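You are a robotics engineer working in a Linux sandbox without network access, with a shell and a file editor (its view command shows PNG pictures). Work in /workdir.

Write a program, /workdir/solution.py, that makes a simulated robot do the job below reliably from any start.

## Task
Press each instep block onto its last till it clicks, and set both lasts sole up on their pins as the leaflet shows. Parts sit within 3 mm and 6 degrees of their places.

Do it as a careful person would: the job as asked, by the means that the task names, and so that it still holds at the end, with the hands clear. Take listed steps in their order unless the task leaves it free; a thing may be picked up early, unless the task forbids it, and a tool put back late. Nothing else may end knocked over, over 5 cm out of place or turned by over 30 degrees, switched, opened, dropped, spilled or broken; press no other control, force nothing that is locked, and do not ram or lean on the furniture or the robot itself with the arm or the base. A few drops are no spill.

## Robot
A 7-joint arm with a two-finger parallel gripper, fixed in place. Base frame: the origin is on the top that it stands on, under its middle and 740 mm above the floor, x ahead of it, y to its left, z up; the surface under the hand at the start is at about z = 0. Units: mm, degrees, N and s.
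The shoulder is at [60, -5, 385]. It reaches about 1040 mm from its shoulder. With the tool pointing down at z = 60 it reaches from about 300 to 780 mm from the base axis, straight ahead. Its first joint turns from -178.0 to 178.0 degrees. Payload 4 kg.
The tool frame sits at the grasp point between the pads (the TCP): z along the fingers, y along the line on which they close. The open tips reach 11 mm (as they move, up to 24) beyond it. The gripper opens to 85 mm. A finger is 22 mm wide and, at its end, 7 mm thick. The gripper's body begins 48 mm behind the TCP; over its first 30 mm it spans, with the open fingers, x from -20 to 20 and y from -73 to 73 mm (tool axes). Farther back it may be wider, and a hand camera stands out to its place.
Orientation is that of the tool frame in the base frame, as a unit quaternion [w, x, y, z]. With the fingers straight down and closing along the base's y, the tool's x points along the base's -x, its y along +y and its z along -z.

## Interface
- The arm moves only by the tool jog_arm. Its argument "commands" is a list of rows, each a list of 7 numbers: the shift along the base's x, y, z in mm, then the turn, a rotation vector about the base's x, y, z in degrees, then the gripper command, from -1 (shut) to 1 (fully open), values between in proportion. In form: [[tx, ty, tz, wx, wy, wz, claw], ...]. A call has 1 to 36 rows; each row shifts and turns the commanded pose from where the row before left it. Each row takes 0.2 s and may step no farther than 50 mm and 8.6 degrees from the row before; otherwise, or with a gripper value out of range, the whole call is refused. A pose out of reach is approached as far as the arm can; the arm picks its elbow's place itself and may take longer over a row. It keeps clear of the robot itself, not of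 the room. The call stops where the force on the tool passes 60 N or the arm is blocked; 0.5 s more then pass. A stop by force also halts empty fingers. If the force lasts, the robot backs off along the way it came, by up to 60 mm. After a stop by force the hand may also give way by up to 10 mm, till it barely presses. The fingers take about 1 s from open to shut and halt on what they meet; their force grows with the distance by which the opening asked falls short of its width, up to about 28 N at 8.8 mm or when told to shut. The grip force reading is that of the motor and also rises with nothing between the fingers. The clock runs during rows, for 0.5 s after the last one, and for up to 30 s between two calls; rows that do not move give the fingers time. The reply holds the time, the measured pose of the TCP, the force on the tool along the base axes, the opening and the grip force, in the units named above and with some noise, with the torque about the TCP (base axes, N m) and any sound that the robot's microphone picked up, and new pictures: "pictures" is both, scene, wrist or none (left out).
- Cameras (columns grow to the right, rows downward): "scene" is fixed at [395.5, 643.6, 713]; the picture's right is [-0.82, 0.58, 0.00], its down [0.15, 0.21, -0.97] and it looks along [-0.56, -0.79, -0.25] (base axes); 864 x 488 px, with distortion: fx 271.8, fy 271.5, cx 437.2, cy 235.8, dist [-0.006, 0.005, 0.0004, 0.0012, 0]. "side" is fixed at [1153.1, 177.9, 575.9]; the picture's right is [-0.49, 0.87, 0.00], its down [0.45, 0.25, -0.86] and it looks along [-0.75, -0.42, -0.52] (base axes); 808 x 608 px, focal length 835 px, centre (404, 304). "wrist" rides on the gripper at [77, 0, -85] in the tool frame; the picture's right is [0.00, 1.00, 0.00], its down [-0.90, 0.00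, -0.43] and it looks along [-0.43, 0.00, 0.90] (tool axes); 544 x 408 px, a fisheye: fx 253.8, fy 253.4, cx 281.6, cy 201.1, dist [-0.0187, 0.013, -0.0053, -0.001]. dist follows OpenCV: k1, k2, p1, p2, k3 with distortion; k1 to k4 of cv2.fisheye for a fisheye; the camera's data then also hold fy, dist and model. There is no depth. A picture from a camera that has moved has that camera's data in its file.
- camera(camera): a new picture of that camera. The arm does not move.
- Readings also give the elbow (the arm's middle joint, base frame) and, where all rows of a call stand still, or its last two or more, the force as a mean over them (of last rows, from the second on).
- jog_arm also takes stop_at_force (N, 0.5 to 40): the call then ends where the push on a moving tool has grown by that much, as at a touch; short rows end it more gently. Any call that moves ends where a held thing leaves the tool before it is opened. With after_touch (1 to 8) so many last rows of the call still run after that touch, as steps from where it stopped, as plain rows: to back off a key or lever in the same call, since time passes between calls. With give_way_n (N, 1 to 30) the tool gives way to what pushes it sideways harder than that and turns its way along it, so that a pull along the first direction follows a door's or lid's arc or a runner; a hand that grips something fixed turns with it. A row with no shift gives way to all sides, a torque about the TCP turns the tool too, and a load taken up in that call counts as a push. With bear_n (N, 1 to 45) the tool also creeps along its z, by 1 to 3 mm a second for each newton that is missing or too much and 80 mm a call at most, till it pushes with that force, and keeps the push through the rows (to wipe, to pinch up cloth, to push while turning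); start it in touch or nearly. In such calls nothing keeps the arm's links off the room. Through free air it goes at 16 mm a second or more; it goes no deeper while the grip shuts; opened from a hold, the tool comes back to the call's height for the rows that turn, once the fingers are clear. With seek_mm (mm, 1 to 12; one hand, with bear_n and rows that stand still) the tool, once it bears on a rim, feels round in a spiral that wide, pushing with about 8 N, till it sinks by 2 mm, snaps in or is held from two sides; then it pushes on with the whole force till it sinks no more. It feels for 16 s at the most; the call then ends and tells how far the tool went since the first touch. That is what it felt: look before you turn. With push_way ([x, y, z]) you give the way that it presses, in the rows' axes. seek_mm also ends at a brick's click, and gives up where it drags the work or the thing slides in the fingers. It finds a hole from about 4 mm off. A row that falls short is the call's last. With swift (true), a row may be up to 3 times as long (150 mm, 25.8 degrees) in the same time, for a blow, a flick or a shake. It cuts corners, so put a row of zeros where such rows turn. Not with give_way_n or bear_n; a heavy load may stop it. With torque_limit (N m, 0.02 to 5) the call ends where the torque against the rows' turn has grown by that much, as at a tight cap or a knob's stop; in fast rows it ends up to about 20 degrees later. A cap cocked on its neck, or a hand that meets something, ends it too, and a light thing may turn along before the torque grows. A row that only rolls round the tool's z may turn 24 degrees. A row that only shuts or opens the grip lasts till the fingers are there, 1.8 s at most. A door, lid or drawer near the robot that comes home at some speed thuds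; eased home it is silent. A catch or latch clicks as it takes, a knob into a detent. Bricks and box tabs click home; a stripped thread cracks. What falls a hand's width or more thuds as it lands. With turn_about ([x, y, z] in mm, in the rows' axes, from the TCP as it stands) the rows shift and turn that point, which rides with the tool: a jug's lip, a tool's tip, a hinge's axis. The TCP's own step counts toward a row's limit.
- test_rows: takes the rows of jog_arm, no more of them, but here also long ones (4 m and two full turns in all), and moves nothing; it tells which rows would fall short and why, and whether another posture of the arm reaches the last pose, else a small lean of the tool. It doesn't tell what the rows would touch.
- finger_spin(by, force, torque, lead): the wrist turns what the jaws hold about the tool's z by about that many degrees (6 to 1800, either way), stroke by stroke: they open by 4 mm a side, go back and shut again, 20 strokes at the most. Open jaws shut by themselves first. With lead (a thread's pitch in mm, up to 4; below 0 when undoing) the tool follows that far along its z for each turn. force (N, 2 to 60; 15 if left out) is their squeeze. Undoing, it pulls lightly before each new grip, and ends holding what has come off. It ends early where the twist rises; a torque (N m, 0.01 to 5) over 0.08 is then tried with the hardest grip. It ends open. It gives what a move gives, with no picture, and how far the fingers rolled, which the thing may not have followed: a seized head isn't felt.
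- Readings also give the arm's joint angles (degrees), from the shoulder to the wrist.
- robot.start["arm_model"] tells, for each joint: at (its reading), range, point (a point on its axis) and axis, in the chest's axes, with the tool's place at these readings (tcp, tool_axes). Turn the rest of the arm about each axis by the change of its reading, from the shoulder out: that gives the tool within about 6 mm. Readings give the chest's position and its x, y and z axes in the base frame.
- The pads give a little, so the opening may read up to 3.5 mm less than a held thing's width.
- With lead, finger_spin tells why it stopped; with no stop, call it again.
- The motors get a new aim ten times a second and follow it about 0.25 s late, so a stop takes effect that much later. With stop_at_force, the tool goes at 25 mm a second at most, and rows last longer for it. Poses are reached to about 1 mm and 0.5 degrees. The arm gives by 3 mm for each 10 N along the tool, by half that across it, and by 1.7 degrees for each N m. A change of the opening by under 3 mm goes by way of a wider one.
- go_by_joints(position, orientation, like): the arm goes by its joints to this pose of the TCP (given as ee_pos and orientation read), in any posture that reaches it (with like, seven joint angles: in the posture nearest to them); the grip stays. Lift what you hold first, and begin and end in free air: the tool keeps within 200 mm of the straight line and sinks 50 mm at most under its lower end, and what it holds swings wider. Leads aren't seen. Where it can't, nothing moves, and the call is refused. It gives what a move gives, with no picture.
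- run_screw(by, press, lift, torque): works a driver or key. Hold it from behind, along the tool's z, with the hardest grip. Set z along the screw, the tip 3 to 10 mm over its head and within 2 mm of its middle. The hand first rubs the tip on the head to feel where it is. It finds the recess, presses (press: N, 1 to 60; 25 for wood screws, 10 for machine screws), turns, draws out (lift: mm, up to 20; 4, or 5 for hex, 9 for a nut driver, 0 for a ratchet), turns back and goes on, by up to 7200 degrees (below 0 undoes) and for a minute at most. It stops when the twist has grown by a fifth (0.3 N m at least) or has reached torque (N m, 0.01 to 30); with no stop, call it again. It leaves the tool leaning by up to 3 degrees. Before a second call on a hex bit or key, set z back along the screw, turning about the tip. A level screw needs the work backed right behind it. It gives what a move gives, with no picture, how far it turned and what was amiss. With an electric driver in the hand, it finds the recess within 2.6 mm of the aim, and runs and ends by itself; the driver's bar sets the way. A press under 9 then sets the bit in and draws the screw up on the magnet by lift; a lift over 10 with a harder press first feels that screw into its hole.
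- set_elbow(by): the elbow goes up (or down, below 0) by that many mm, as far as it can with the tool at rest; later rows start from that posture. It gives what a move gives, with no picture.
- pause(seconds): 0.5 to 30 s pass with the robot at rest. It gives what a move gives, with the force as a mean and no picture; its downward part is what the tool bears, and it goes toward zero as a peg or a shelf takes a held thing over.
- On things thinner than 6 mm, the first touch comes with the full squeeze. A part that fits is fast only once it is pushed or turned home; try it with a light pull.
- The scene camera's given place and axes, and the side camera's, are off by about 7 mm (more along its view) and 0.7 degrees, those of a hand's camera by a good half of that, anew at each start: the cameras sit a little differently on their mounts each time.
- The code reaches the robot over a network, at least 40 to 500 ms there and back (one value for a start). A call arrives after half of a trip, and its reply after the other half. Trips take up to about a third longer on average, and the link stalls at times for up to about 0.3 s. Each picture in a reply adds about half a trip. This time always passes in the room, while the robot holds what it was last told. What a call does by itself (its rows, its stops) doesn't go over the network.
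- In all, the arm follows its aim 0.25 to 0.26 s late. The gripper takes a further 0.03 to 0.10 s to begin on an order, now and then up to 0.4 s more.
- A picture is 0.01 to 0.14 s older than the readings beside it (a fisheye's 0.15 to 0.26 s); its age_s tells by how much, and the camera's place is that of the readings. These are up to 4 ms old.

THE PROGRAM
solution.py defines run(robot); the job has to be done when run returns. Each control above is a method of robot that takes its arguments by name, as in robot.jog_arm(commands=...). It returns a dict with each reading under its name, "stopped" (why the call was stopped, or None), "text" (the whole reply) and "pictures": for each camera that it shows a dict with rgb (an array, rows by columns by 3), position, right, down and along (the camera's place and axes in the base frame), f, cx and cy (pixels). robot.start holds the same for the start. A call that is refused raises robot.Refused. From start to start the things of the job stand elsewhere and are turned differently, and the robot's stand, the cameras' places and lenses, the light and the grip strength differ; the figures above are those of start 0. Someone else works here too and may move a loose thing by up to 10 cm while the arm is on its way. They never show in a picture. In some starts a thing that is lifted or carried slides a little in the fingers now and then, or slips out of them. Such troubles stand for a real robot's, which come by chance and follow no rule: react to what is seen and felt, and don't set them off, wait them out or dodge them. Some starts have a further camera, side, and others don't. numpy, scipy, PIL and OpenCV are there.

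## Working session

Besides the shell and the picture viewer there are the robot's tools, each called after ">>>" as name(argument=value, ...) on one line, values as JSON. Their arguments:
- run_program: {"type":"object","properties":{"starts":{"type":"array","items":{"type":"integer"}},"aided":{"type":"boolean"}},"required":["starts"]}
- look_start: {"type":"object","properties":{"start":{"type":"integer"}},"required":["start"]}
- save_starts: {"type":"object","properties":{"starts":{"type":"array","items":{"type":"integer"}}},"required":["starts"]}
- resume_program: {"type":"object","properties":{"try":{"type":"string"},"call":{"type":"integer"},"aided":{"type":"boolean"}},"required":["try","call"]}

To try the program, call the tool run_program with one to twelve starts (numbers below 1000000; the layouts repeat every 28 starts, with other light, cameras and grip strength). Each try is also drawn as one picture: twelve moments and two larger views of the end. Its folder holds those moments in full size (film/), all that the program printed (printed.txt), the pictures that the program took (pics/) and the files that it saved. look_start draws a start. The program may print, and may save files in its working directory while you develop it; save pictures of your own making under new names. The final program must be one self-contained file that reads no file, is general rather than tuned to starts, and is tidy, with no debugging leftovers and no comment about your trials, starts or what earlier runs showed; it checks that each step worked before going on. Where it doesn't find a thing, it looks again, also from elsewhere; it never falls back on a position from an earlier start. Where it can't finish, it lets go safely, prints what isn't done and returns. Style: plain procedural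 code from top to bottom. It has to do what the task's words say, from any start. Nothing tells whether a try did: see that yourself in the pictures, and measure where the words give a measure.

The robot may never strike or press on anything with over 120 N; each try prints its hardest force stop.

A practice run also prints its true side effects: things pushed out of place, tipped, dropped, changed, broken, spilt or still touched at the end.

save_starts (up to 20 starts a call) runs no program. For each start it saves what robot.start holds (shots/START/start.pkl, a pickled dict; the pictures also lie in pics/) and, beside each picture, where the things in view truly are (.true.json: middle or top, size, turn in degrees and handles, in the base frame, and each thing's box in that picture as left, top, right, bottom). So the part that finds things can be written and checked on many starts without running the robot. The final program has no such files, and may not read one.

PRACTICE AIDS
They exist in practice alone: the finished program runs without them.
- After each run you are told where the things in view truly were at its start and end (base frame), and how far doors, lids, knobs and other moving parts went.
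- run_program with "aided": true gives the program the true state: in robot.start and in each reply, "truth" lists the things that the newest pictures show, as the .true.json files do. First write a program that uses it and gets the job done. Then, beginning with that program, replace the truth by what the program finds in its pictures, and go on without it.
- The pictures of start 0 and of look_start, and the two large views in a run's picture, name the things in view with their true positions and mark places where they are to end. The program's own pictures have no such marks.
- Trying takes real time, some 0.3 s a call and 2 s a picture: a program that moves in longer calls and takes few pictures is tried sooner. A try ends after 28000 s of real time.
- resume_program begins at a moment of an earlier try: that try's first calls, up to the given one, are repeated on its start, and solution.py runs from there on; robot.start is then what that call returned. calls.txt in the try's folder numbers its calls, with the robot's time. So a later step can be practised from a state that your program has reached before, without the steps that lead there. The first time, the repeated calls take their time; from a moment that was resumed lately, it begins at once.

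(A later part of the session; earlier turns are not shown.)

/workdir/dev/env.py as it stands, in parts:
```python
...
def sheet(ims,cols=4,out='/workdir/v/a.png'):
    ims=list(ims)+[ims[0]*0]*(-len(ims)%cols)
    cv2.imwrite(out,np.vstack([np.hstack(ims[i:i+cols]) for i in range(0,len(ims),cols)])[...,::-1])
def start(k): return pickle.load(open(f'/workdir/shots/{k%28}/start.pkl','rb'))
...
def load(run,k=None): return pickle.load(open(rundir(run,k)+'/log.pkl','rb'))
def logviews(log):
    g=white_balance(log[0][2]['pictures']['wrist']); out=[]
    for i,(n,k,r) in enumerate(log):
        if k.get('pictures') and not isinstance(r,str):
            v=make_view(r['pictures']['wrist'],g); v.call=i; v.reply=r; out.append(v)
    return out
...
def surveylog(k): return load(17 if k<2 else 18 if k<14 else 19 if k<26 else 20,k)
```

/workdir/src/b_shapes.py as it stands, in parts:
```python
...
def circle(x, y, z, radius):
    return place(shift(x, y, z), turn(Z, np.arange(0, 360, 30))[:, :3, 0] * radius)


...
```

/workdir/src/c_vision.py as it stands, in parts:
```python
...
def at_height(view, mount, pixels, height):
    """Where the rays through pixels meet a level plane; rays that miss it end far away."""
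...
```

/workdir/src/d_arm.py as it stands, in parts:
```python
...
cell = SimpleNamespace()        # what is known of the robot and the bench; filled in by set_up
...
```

View /workdir/v/a.png

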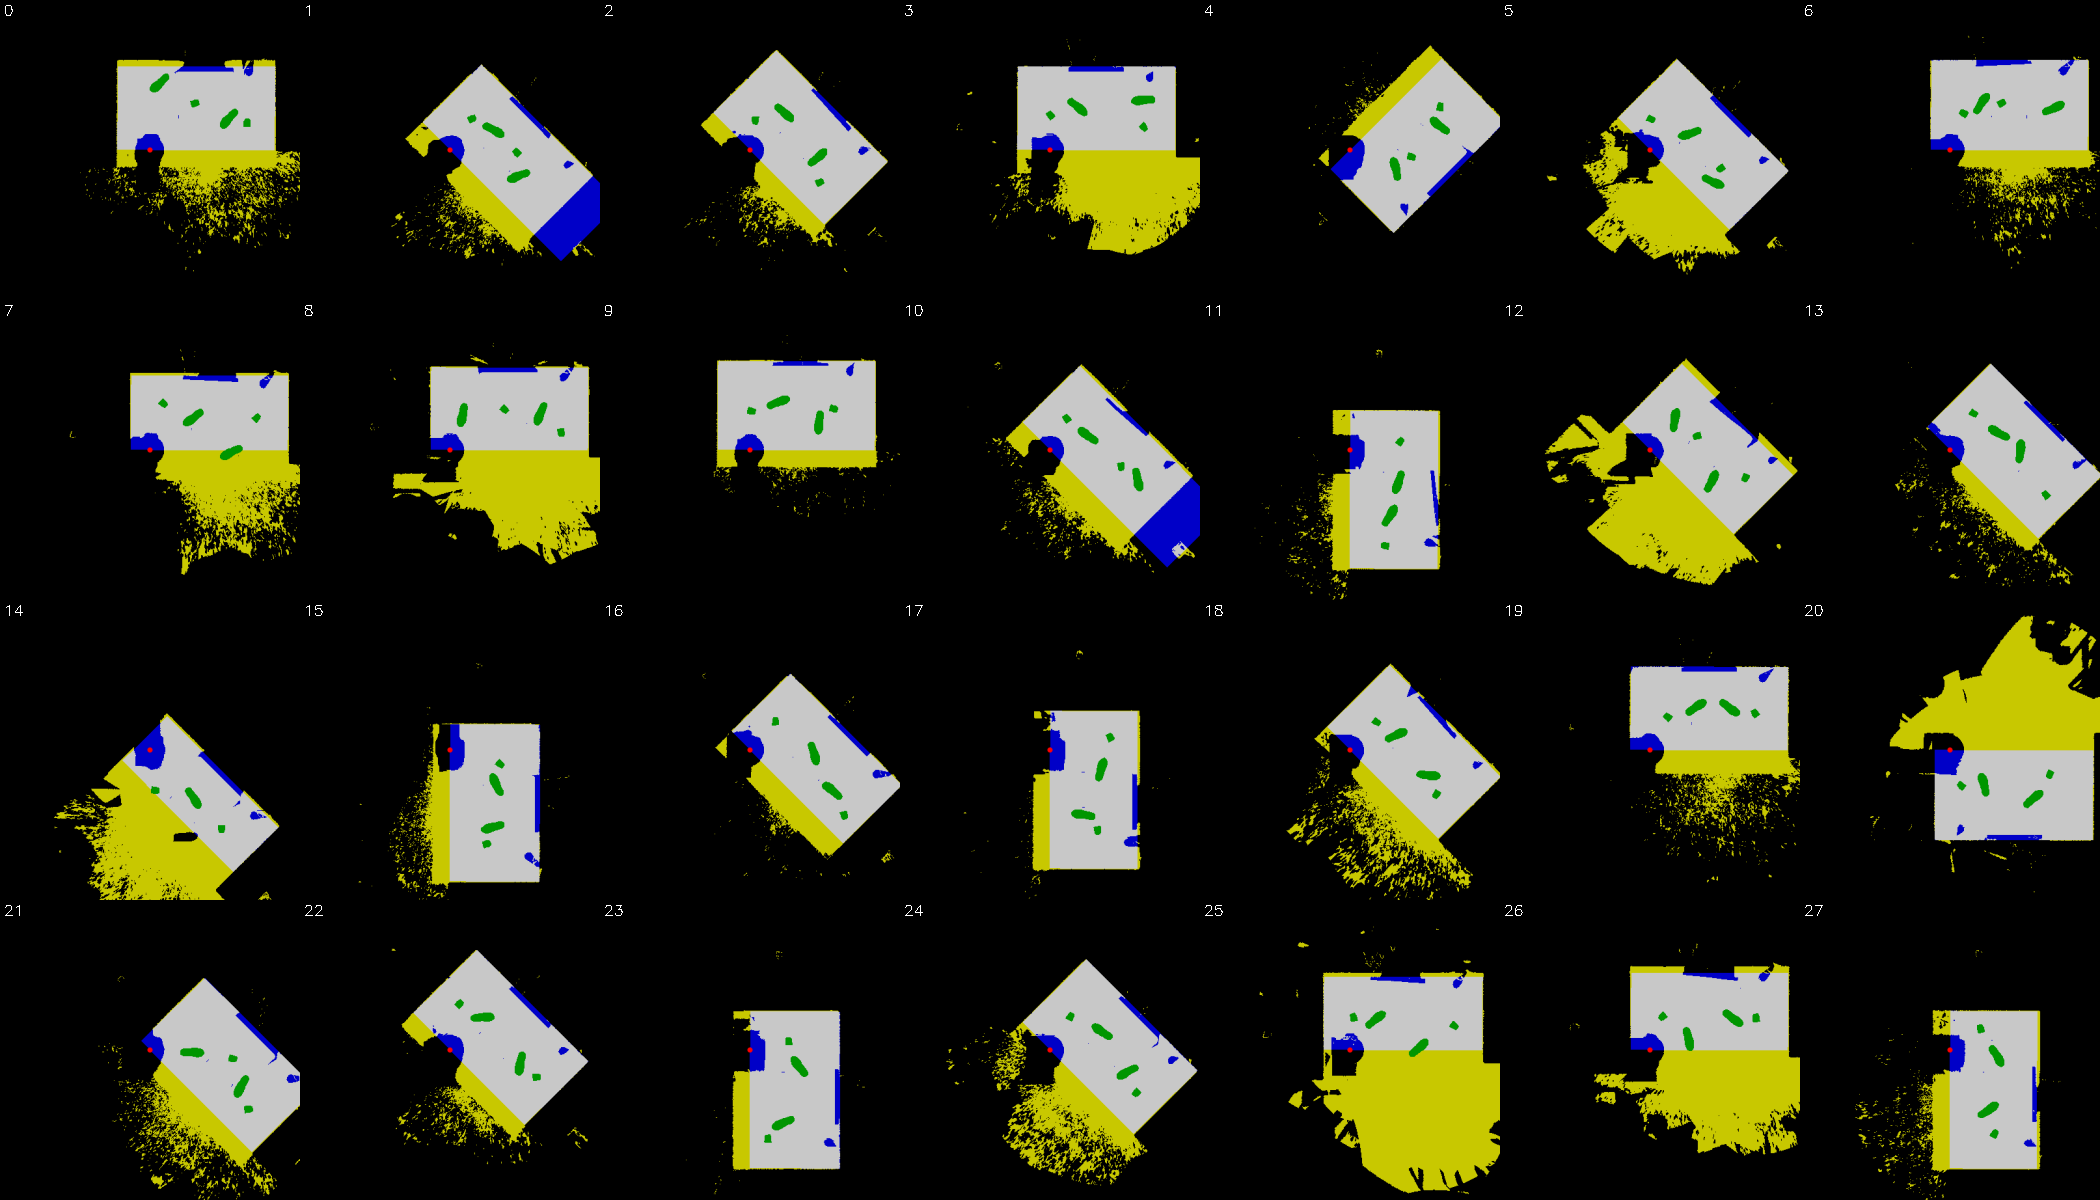

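View /workdir/v/b.png

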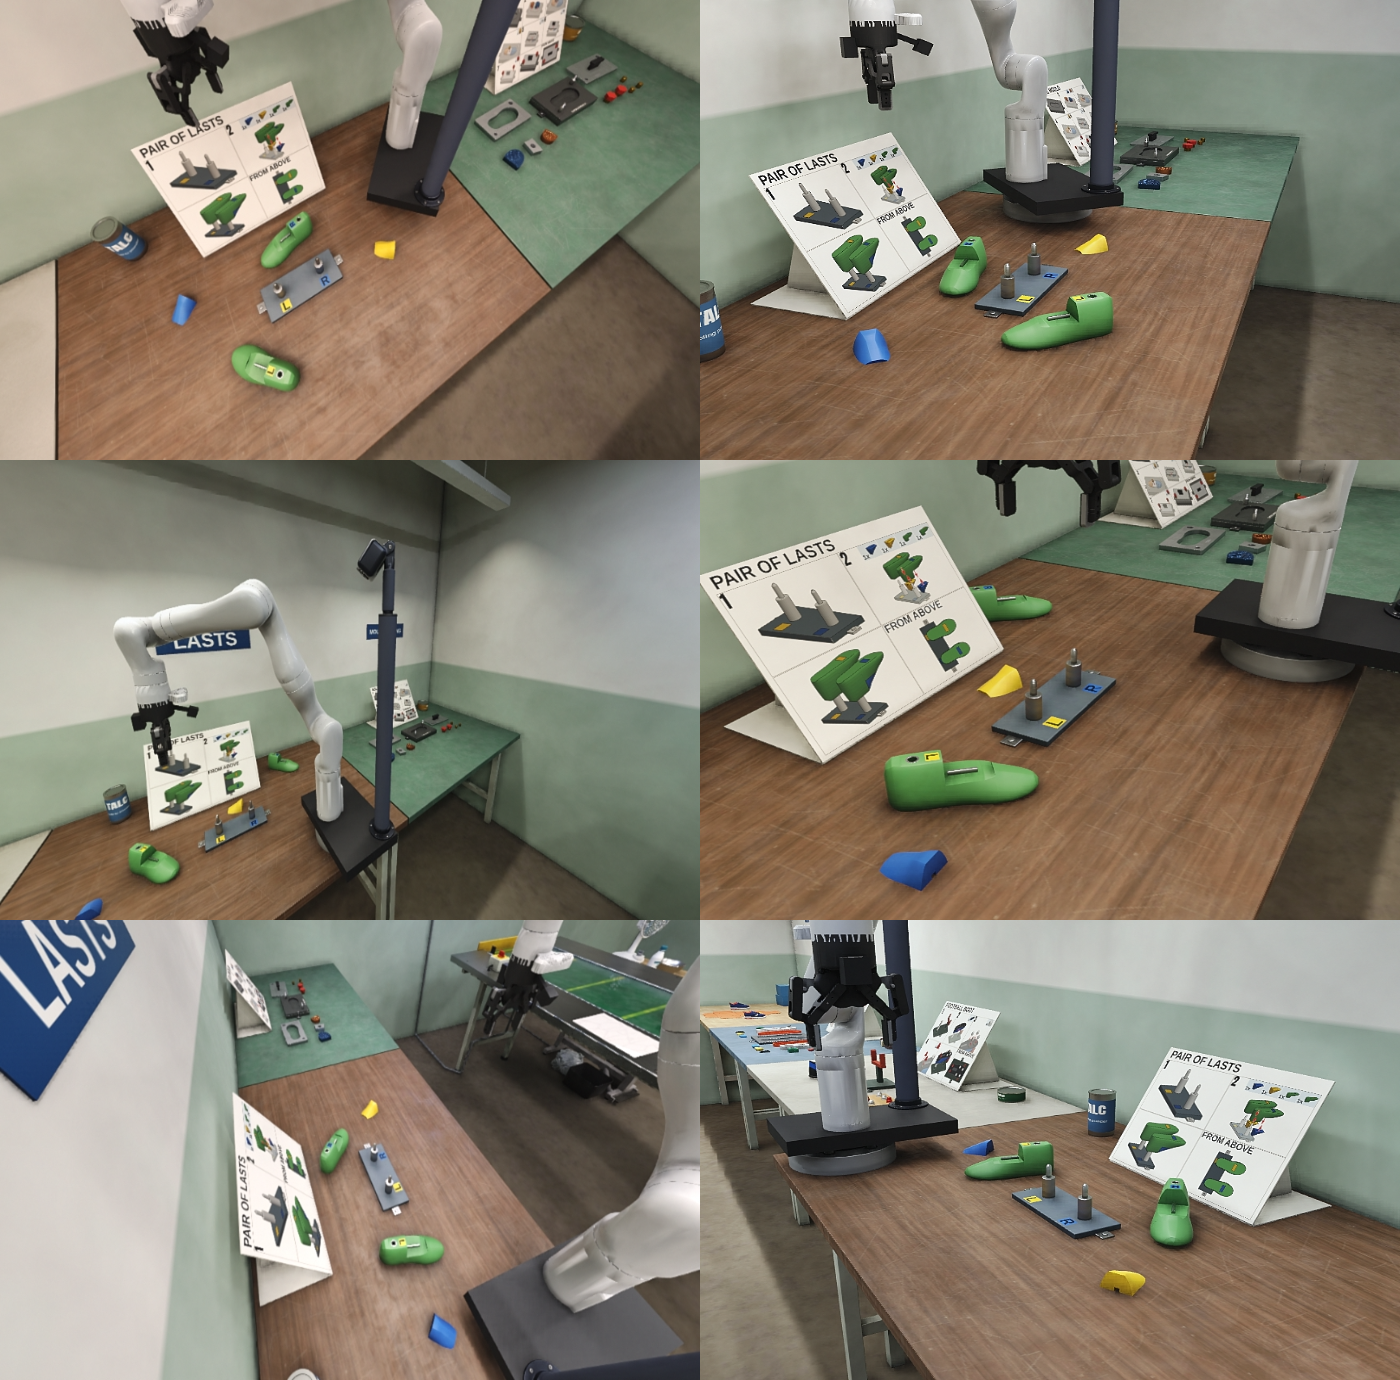

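```bash
cd /workdir; python - <<'E'
exec(open('/workdir/dev/env.py').read())
vars(cell).update(pickle.load(open('/workdir/dev/cell14.pkl','rb'))); V=logviews(surveylog(14))
print(at_height(V[-1],cell.mount,[(312,139),(172,47),(283,244),(335,157),(290,139)],100))
def P(k,cam,pts):
    p=start(k)['pictures'][cam]; d=np.array(pts,float)-p['position']; z=d@p['along']
    return np.c_[p['cx']+p['f']*(d@p['right'])/z,p['cy']+p['f']*(d@p['down'])/z]
m=at_height(V[-1],cell.mount,[(314,139)],100)[0]
ims=[]
for k,c in ((14,'scene'),(14,'side'),(0,'scene'),(20,'side'),(20,'scene'),(12,'scene')):
    im=start(k)['pictures'][c]['rgb'].copy()
    for a in P(k,c,[[m[0],m[1],z] for z in range(100,1200,50)]+[[x,y,100] for x in (-90,130) for y in (-100,200)]): cv2.circle(im,tuple(np.round(a).astype(int).tolist()),2,(255,0,0),-1)
    ims.append(cv2.resize(im,(700,460)))
sheet(ims,2)
E
```

```text
[[ -52.92  166.36  100.  ]
 [ -85.74 -128.22  100.  ]
 [ 118.5   212.69  100.  ]
 [ -47.35  212.43  100.  ]
 [ -35.3   136.66  100.  ]]
```

View /workdir/v/a.png

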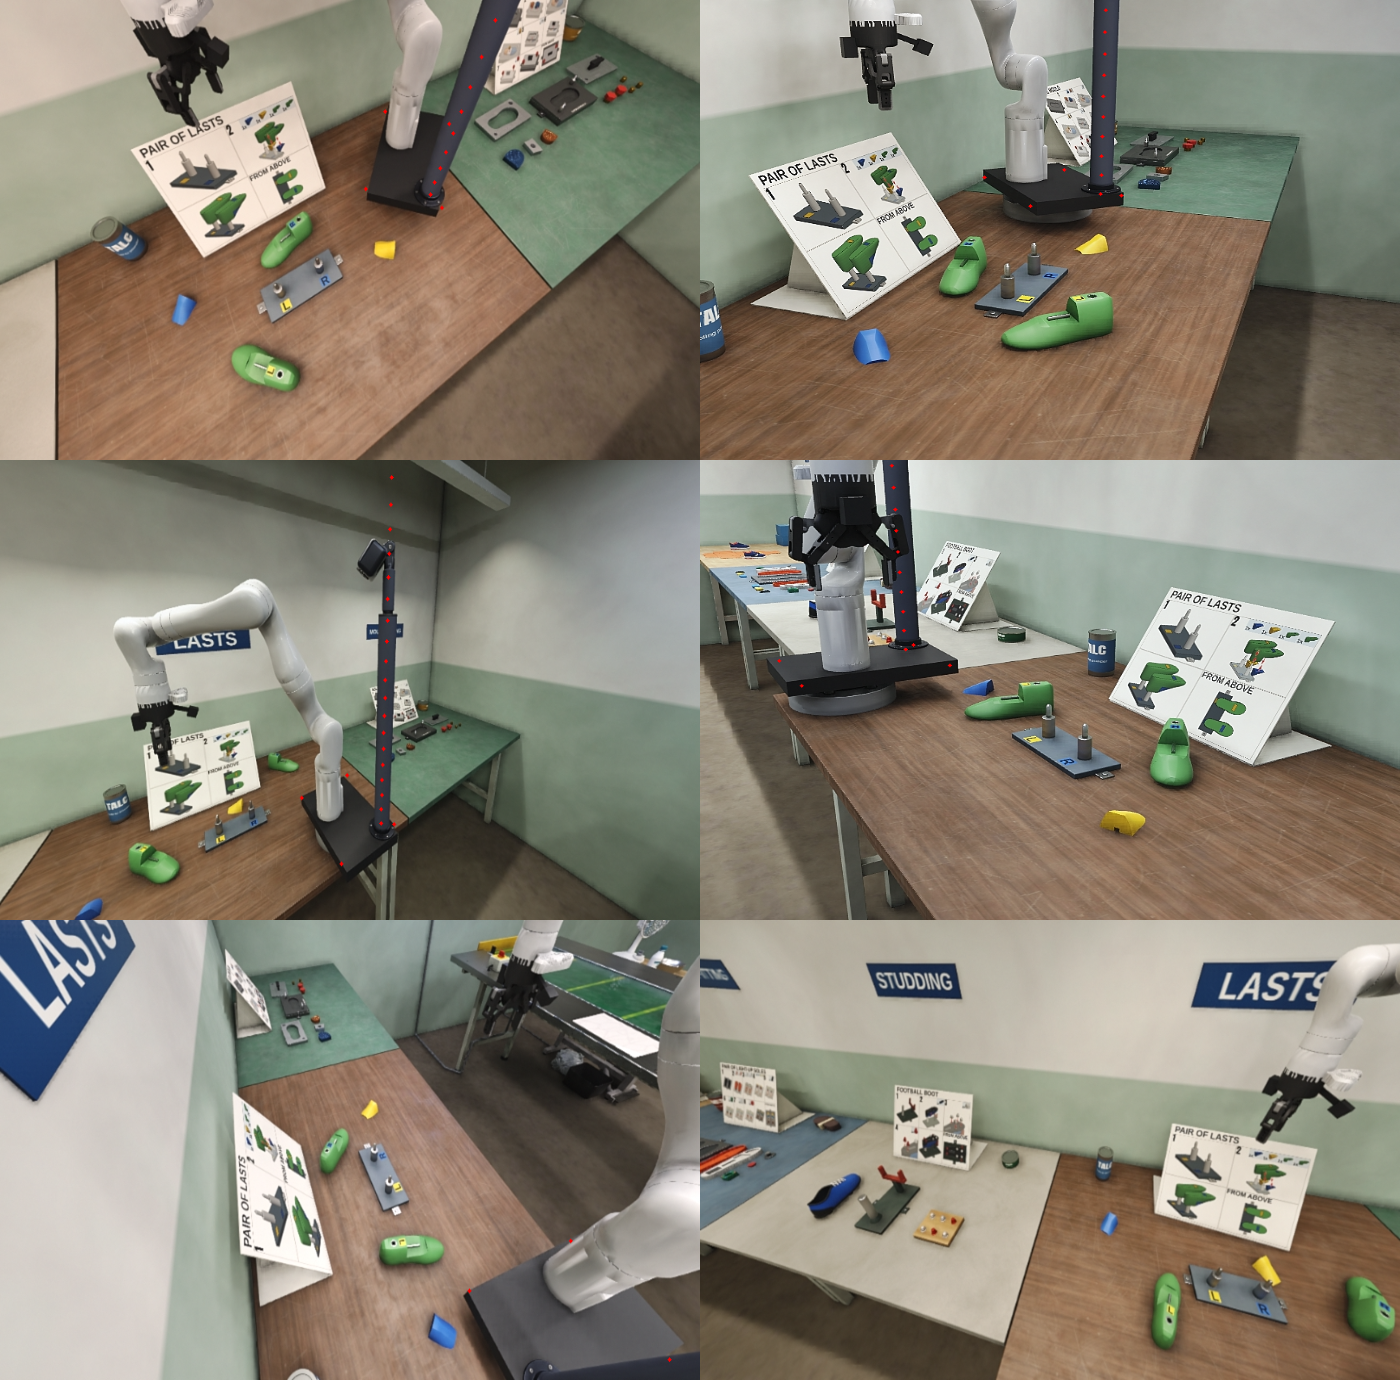

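```bash
cd /workdir; python - <<'E'
exec(open('/workdir/dev/env.py').read())
ims=[]
for k in range(28):
    p=start(k)['pictures']['side']; d=start(k)['pictures']['scene']['position']-p['position']; z=d@p['along']
    u=np.array([p['cx']+p['f']*(d@p['right'])/z,p['cy']+p['f']*(d@p['down'])/z])
    if z>0 and 0<u[0]<808 and 0<u[1]<608:
        im=p['rgb'].copy(); cv2.circle(im,tuple(u.astype(int).tolist()),25,(255,0,0),1); ims.append(cv2.resize(im,(404,304))); print(k,u)
if ims: sheet(ims[:4],4)
E
```

```text
26 [243.78  22.42]
```

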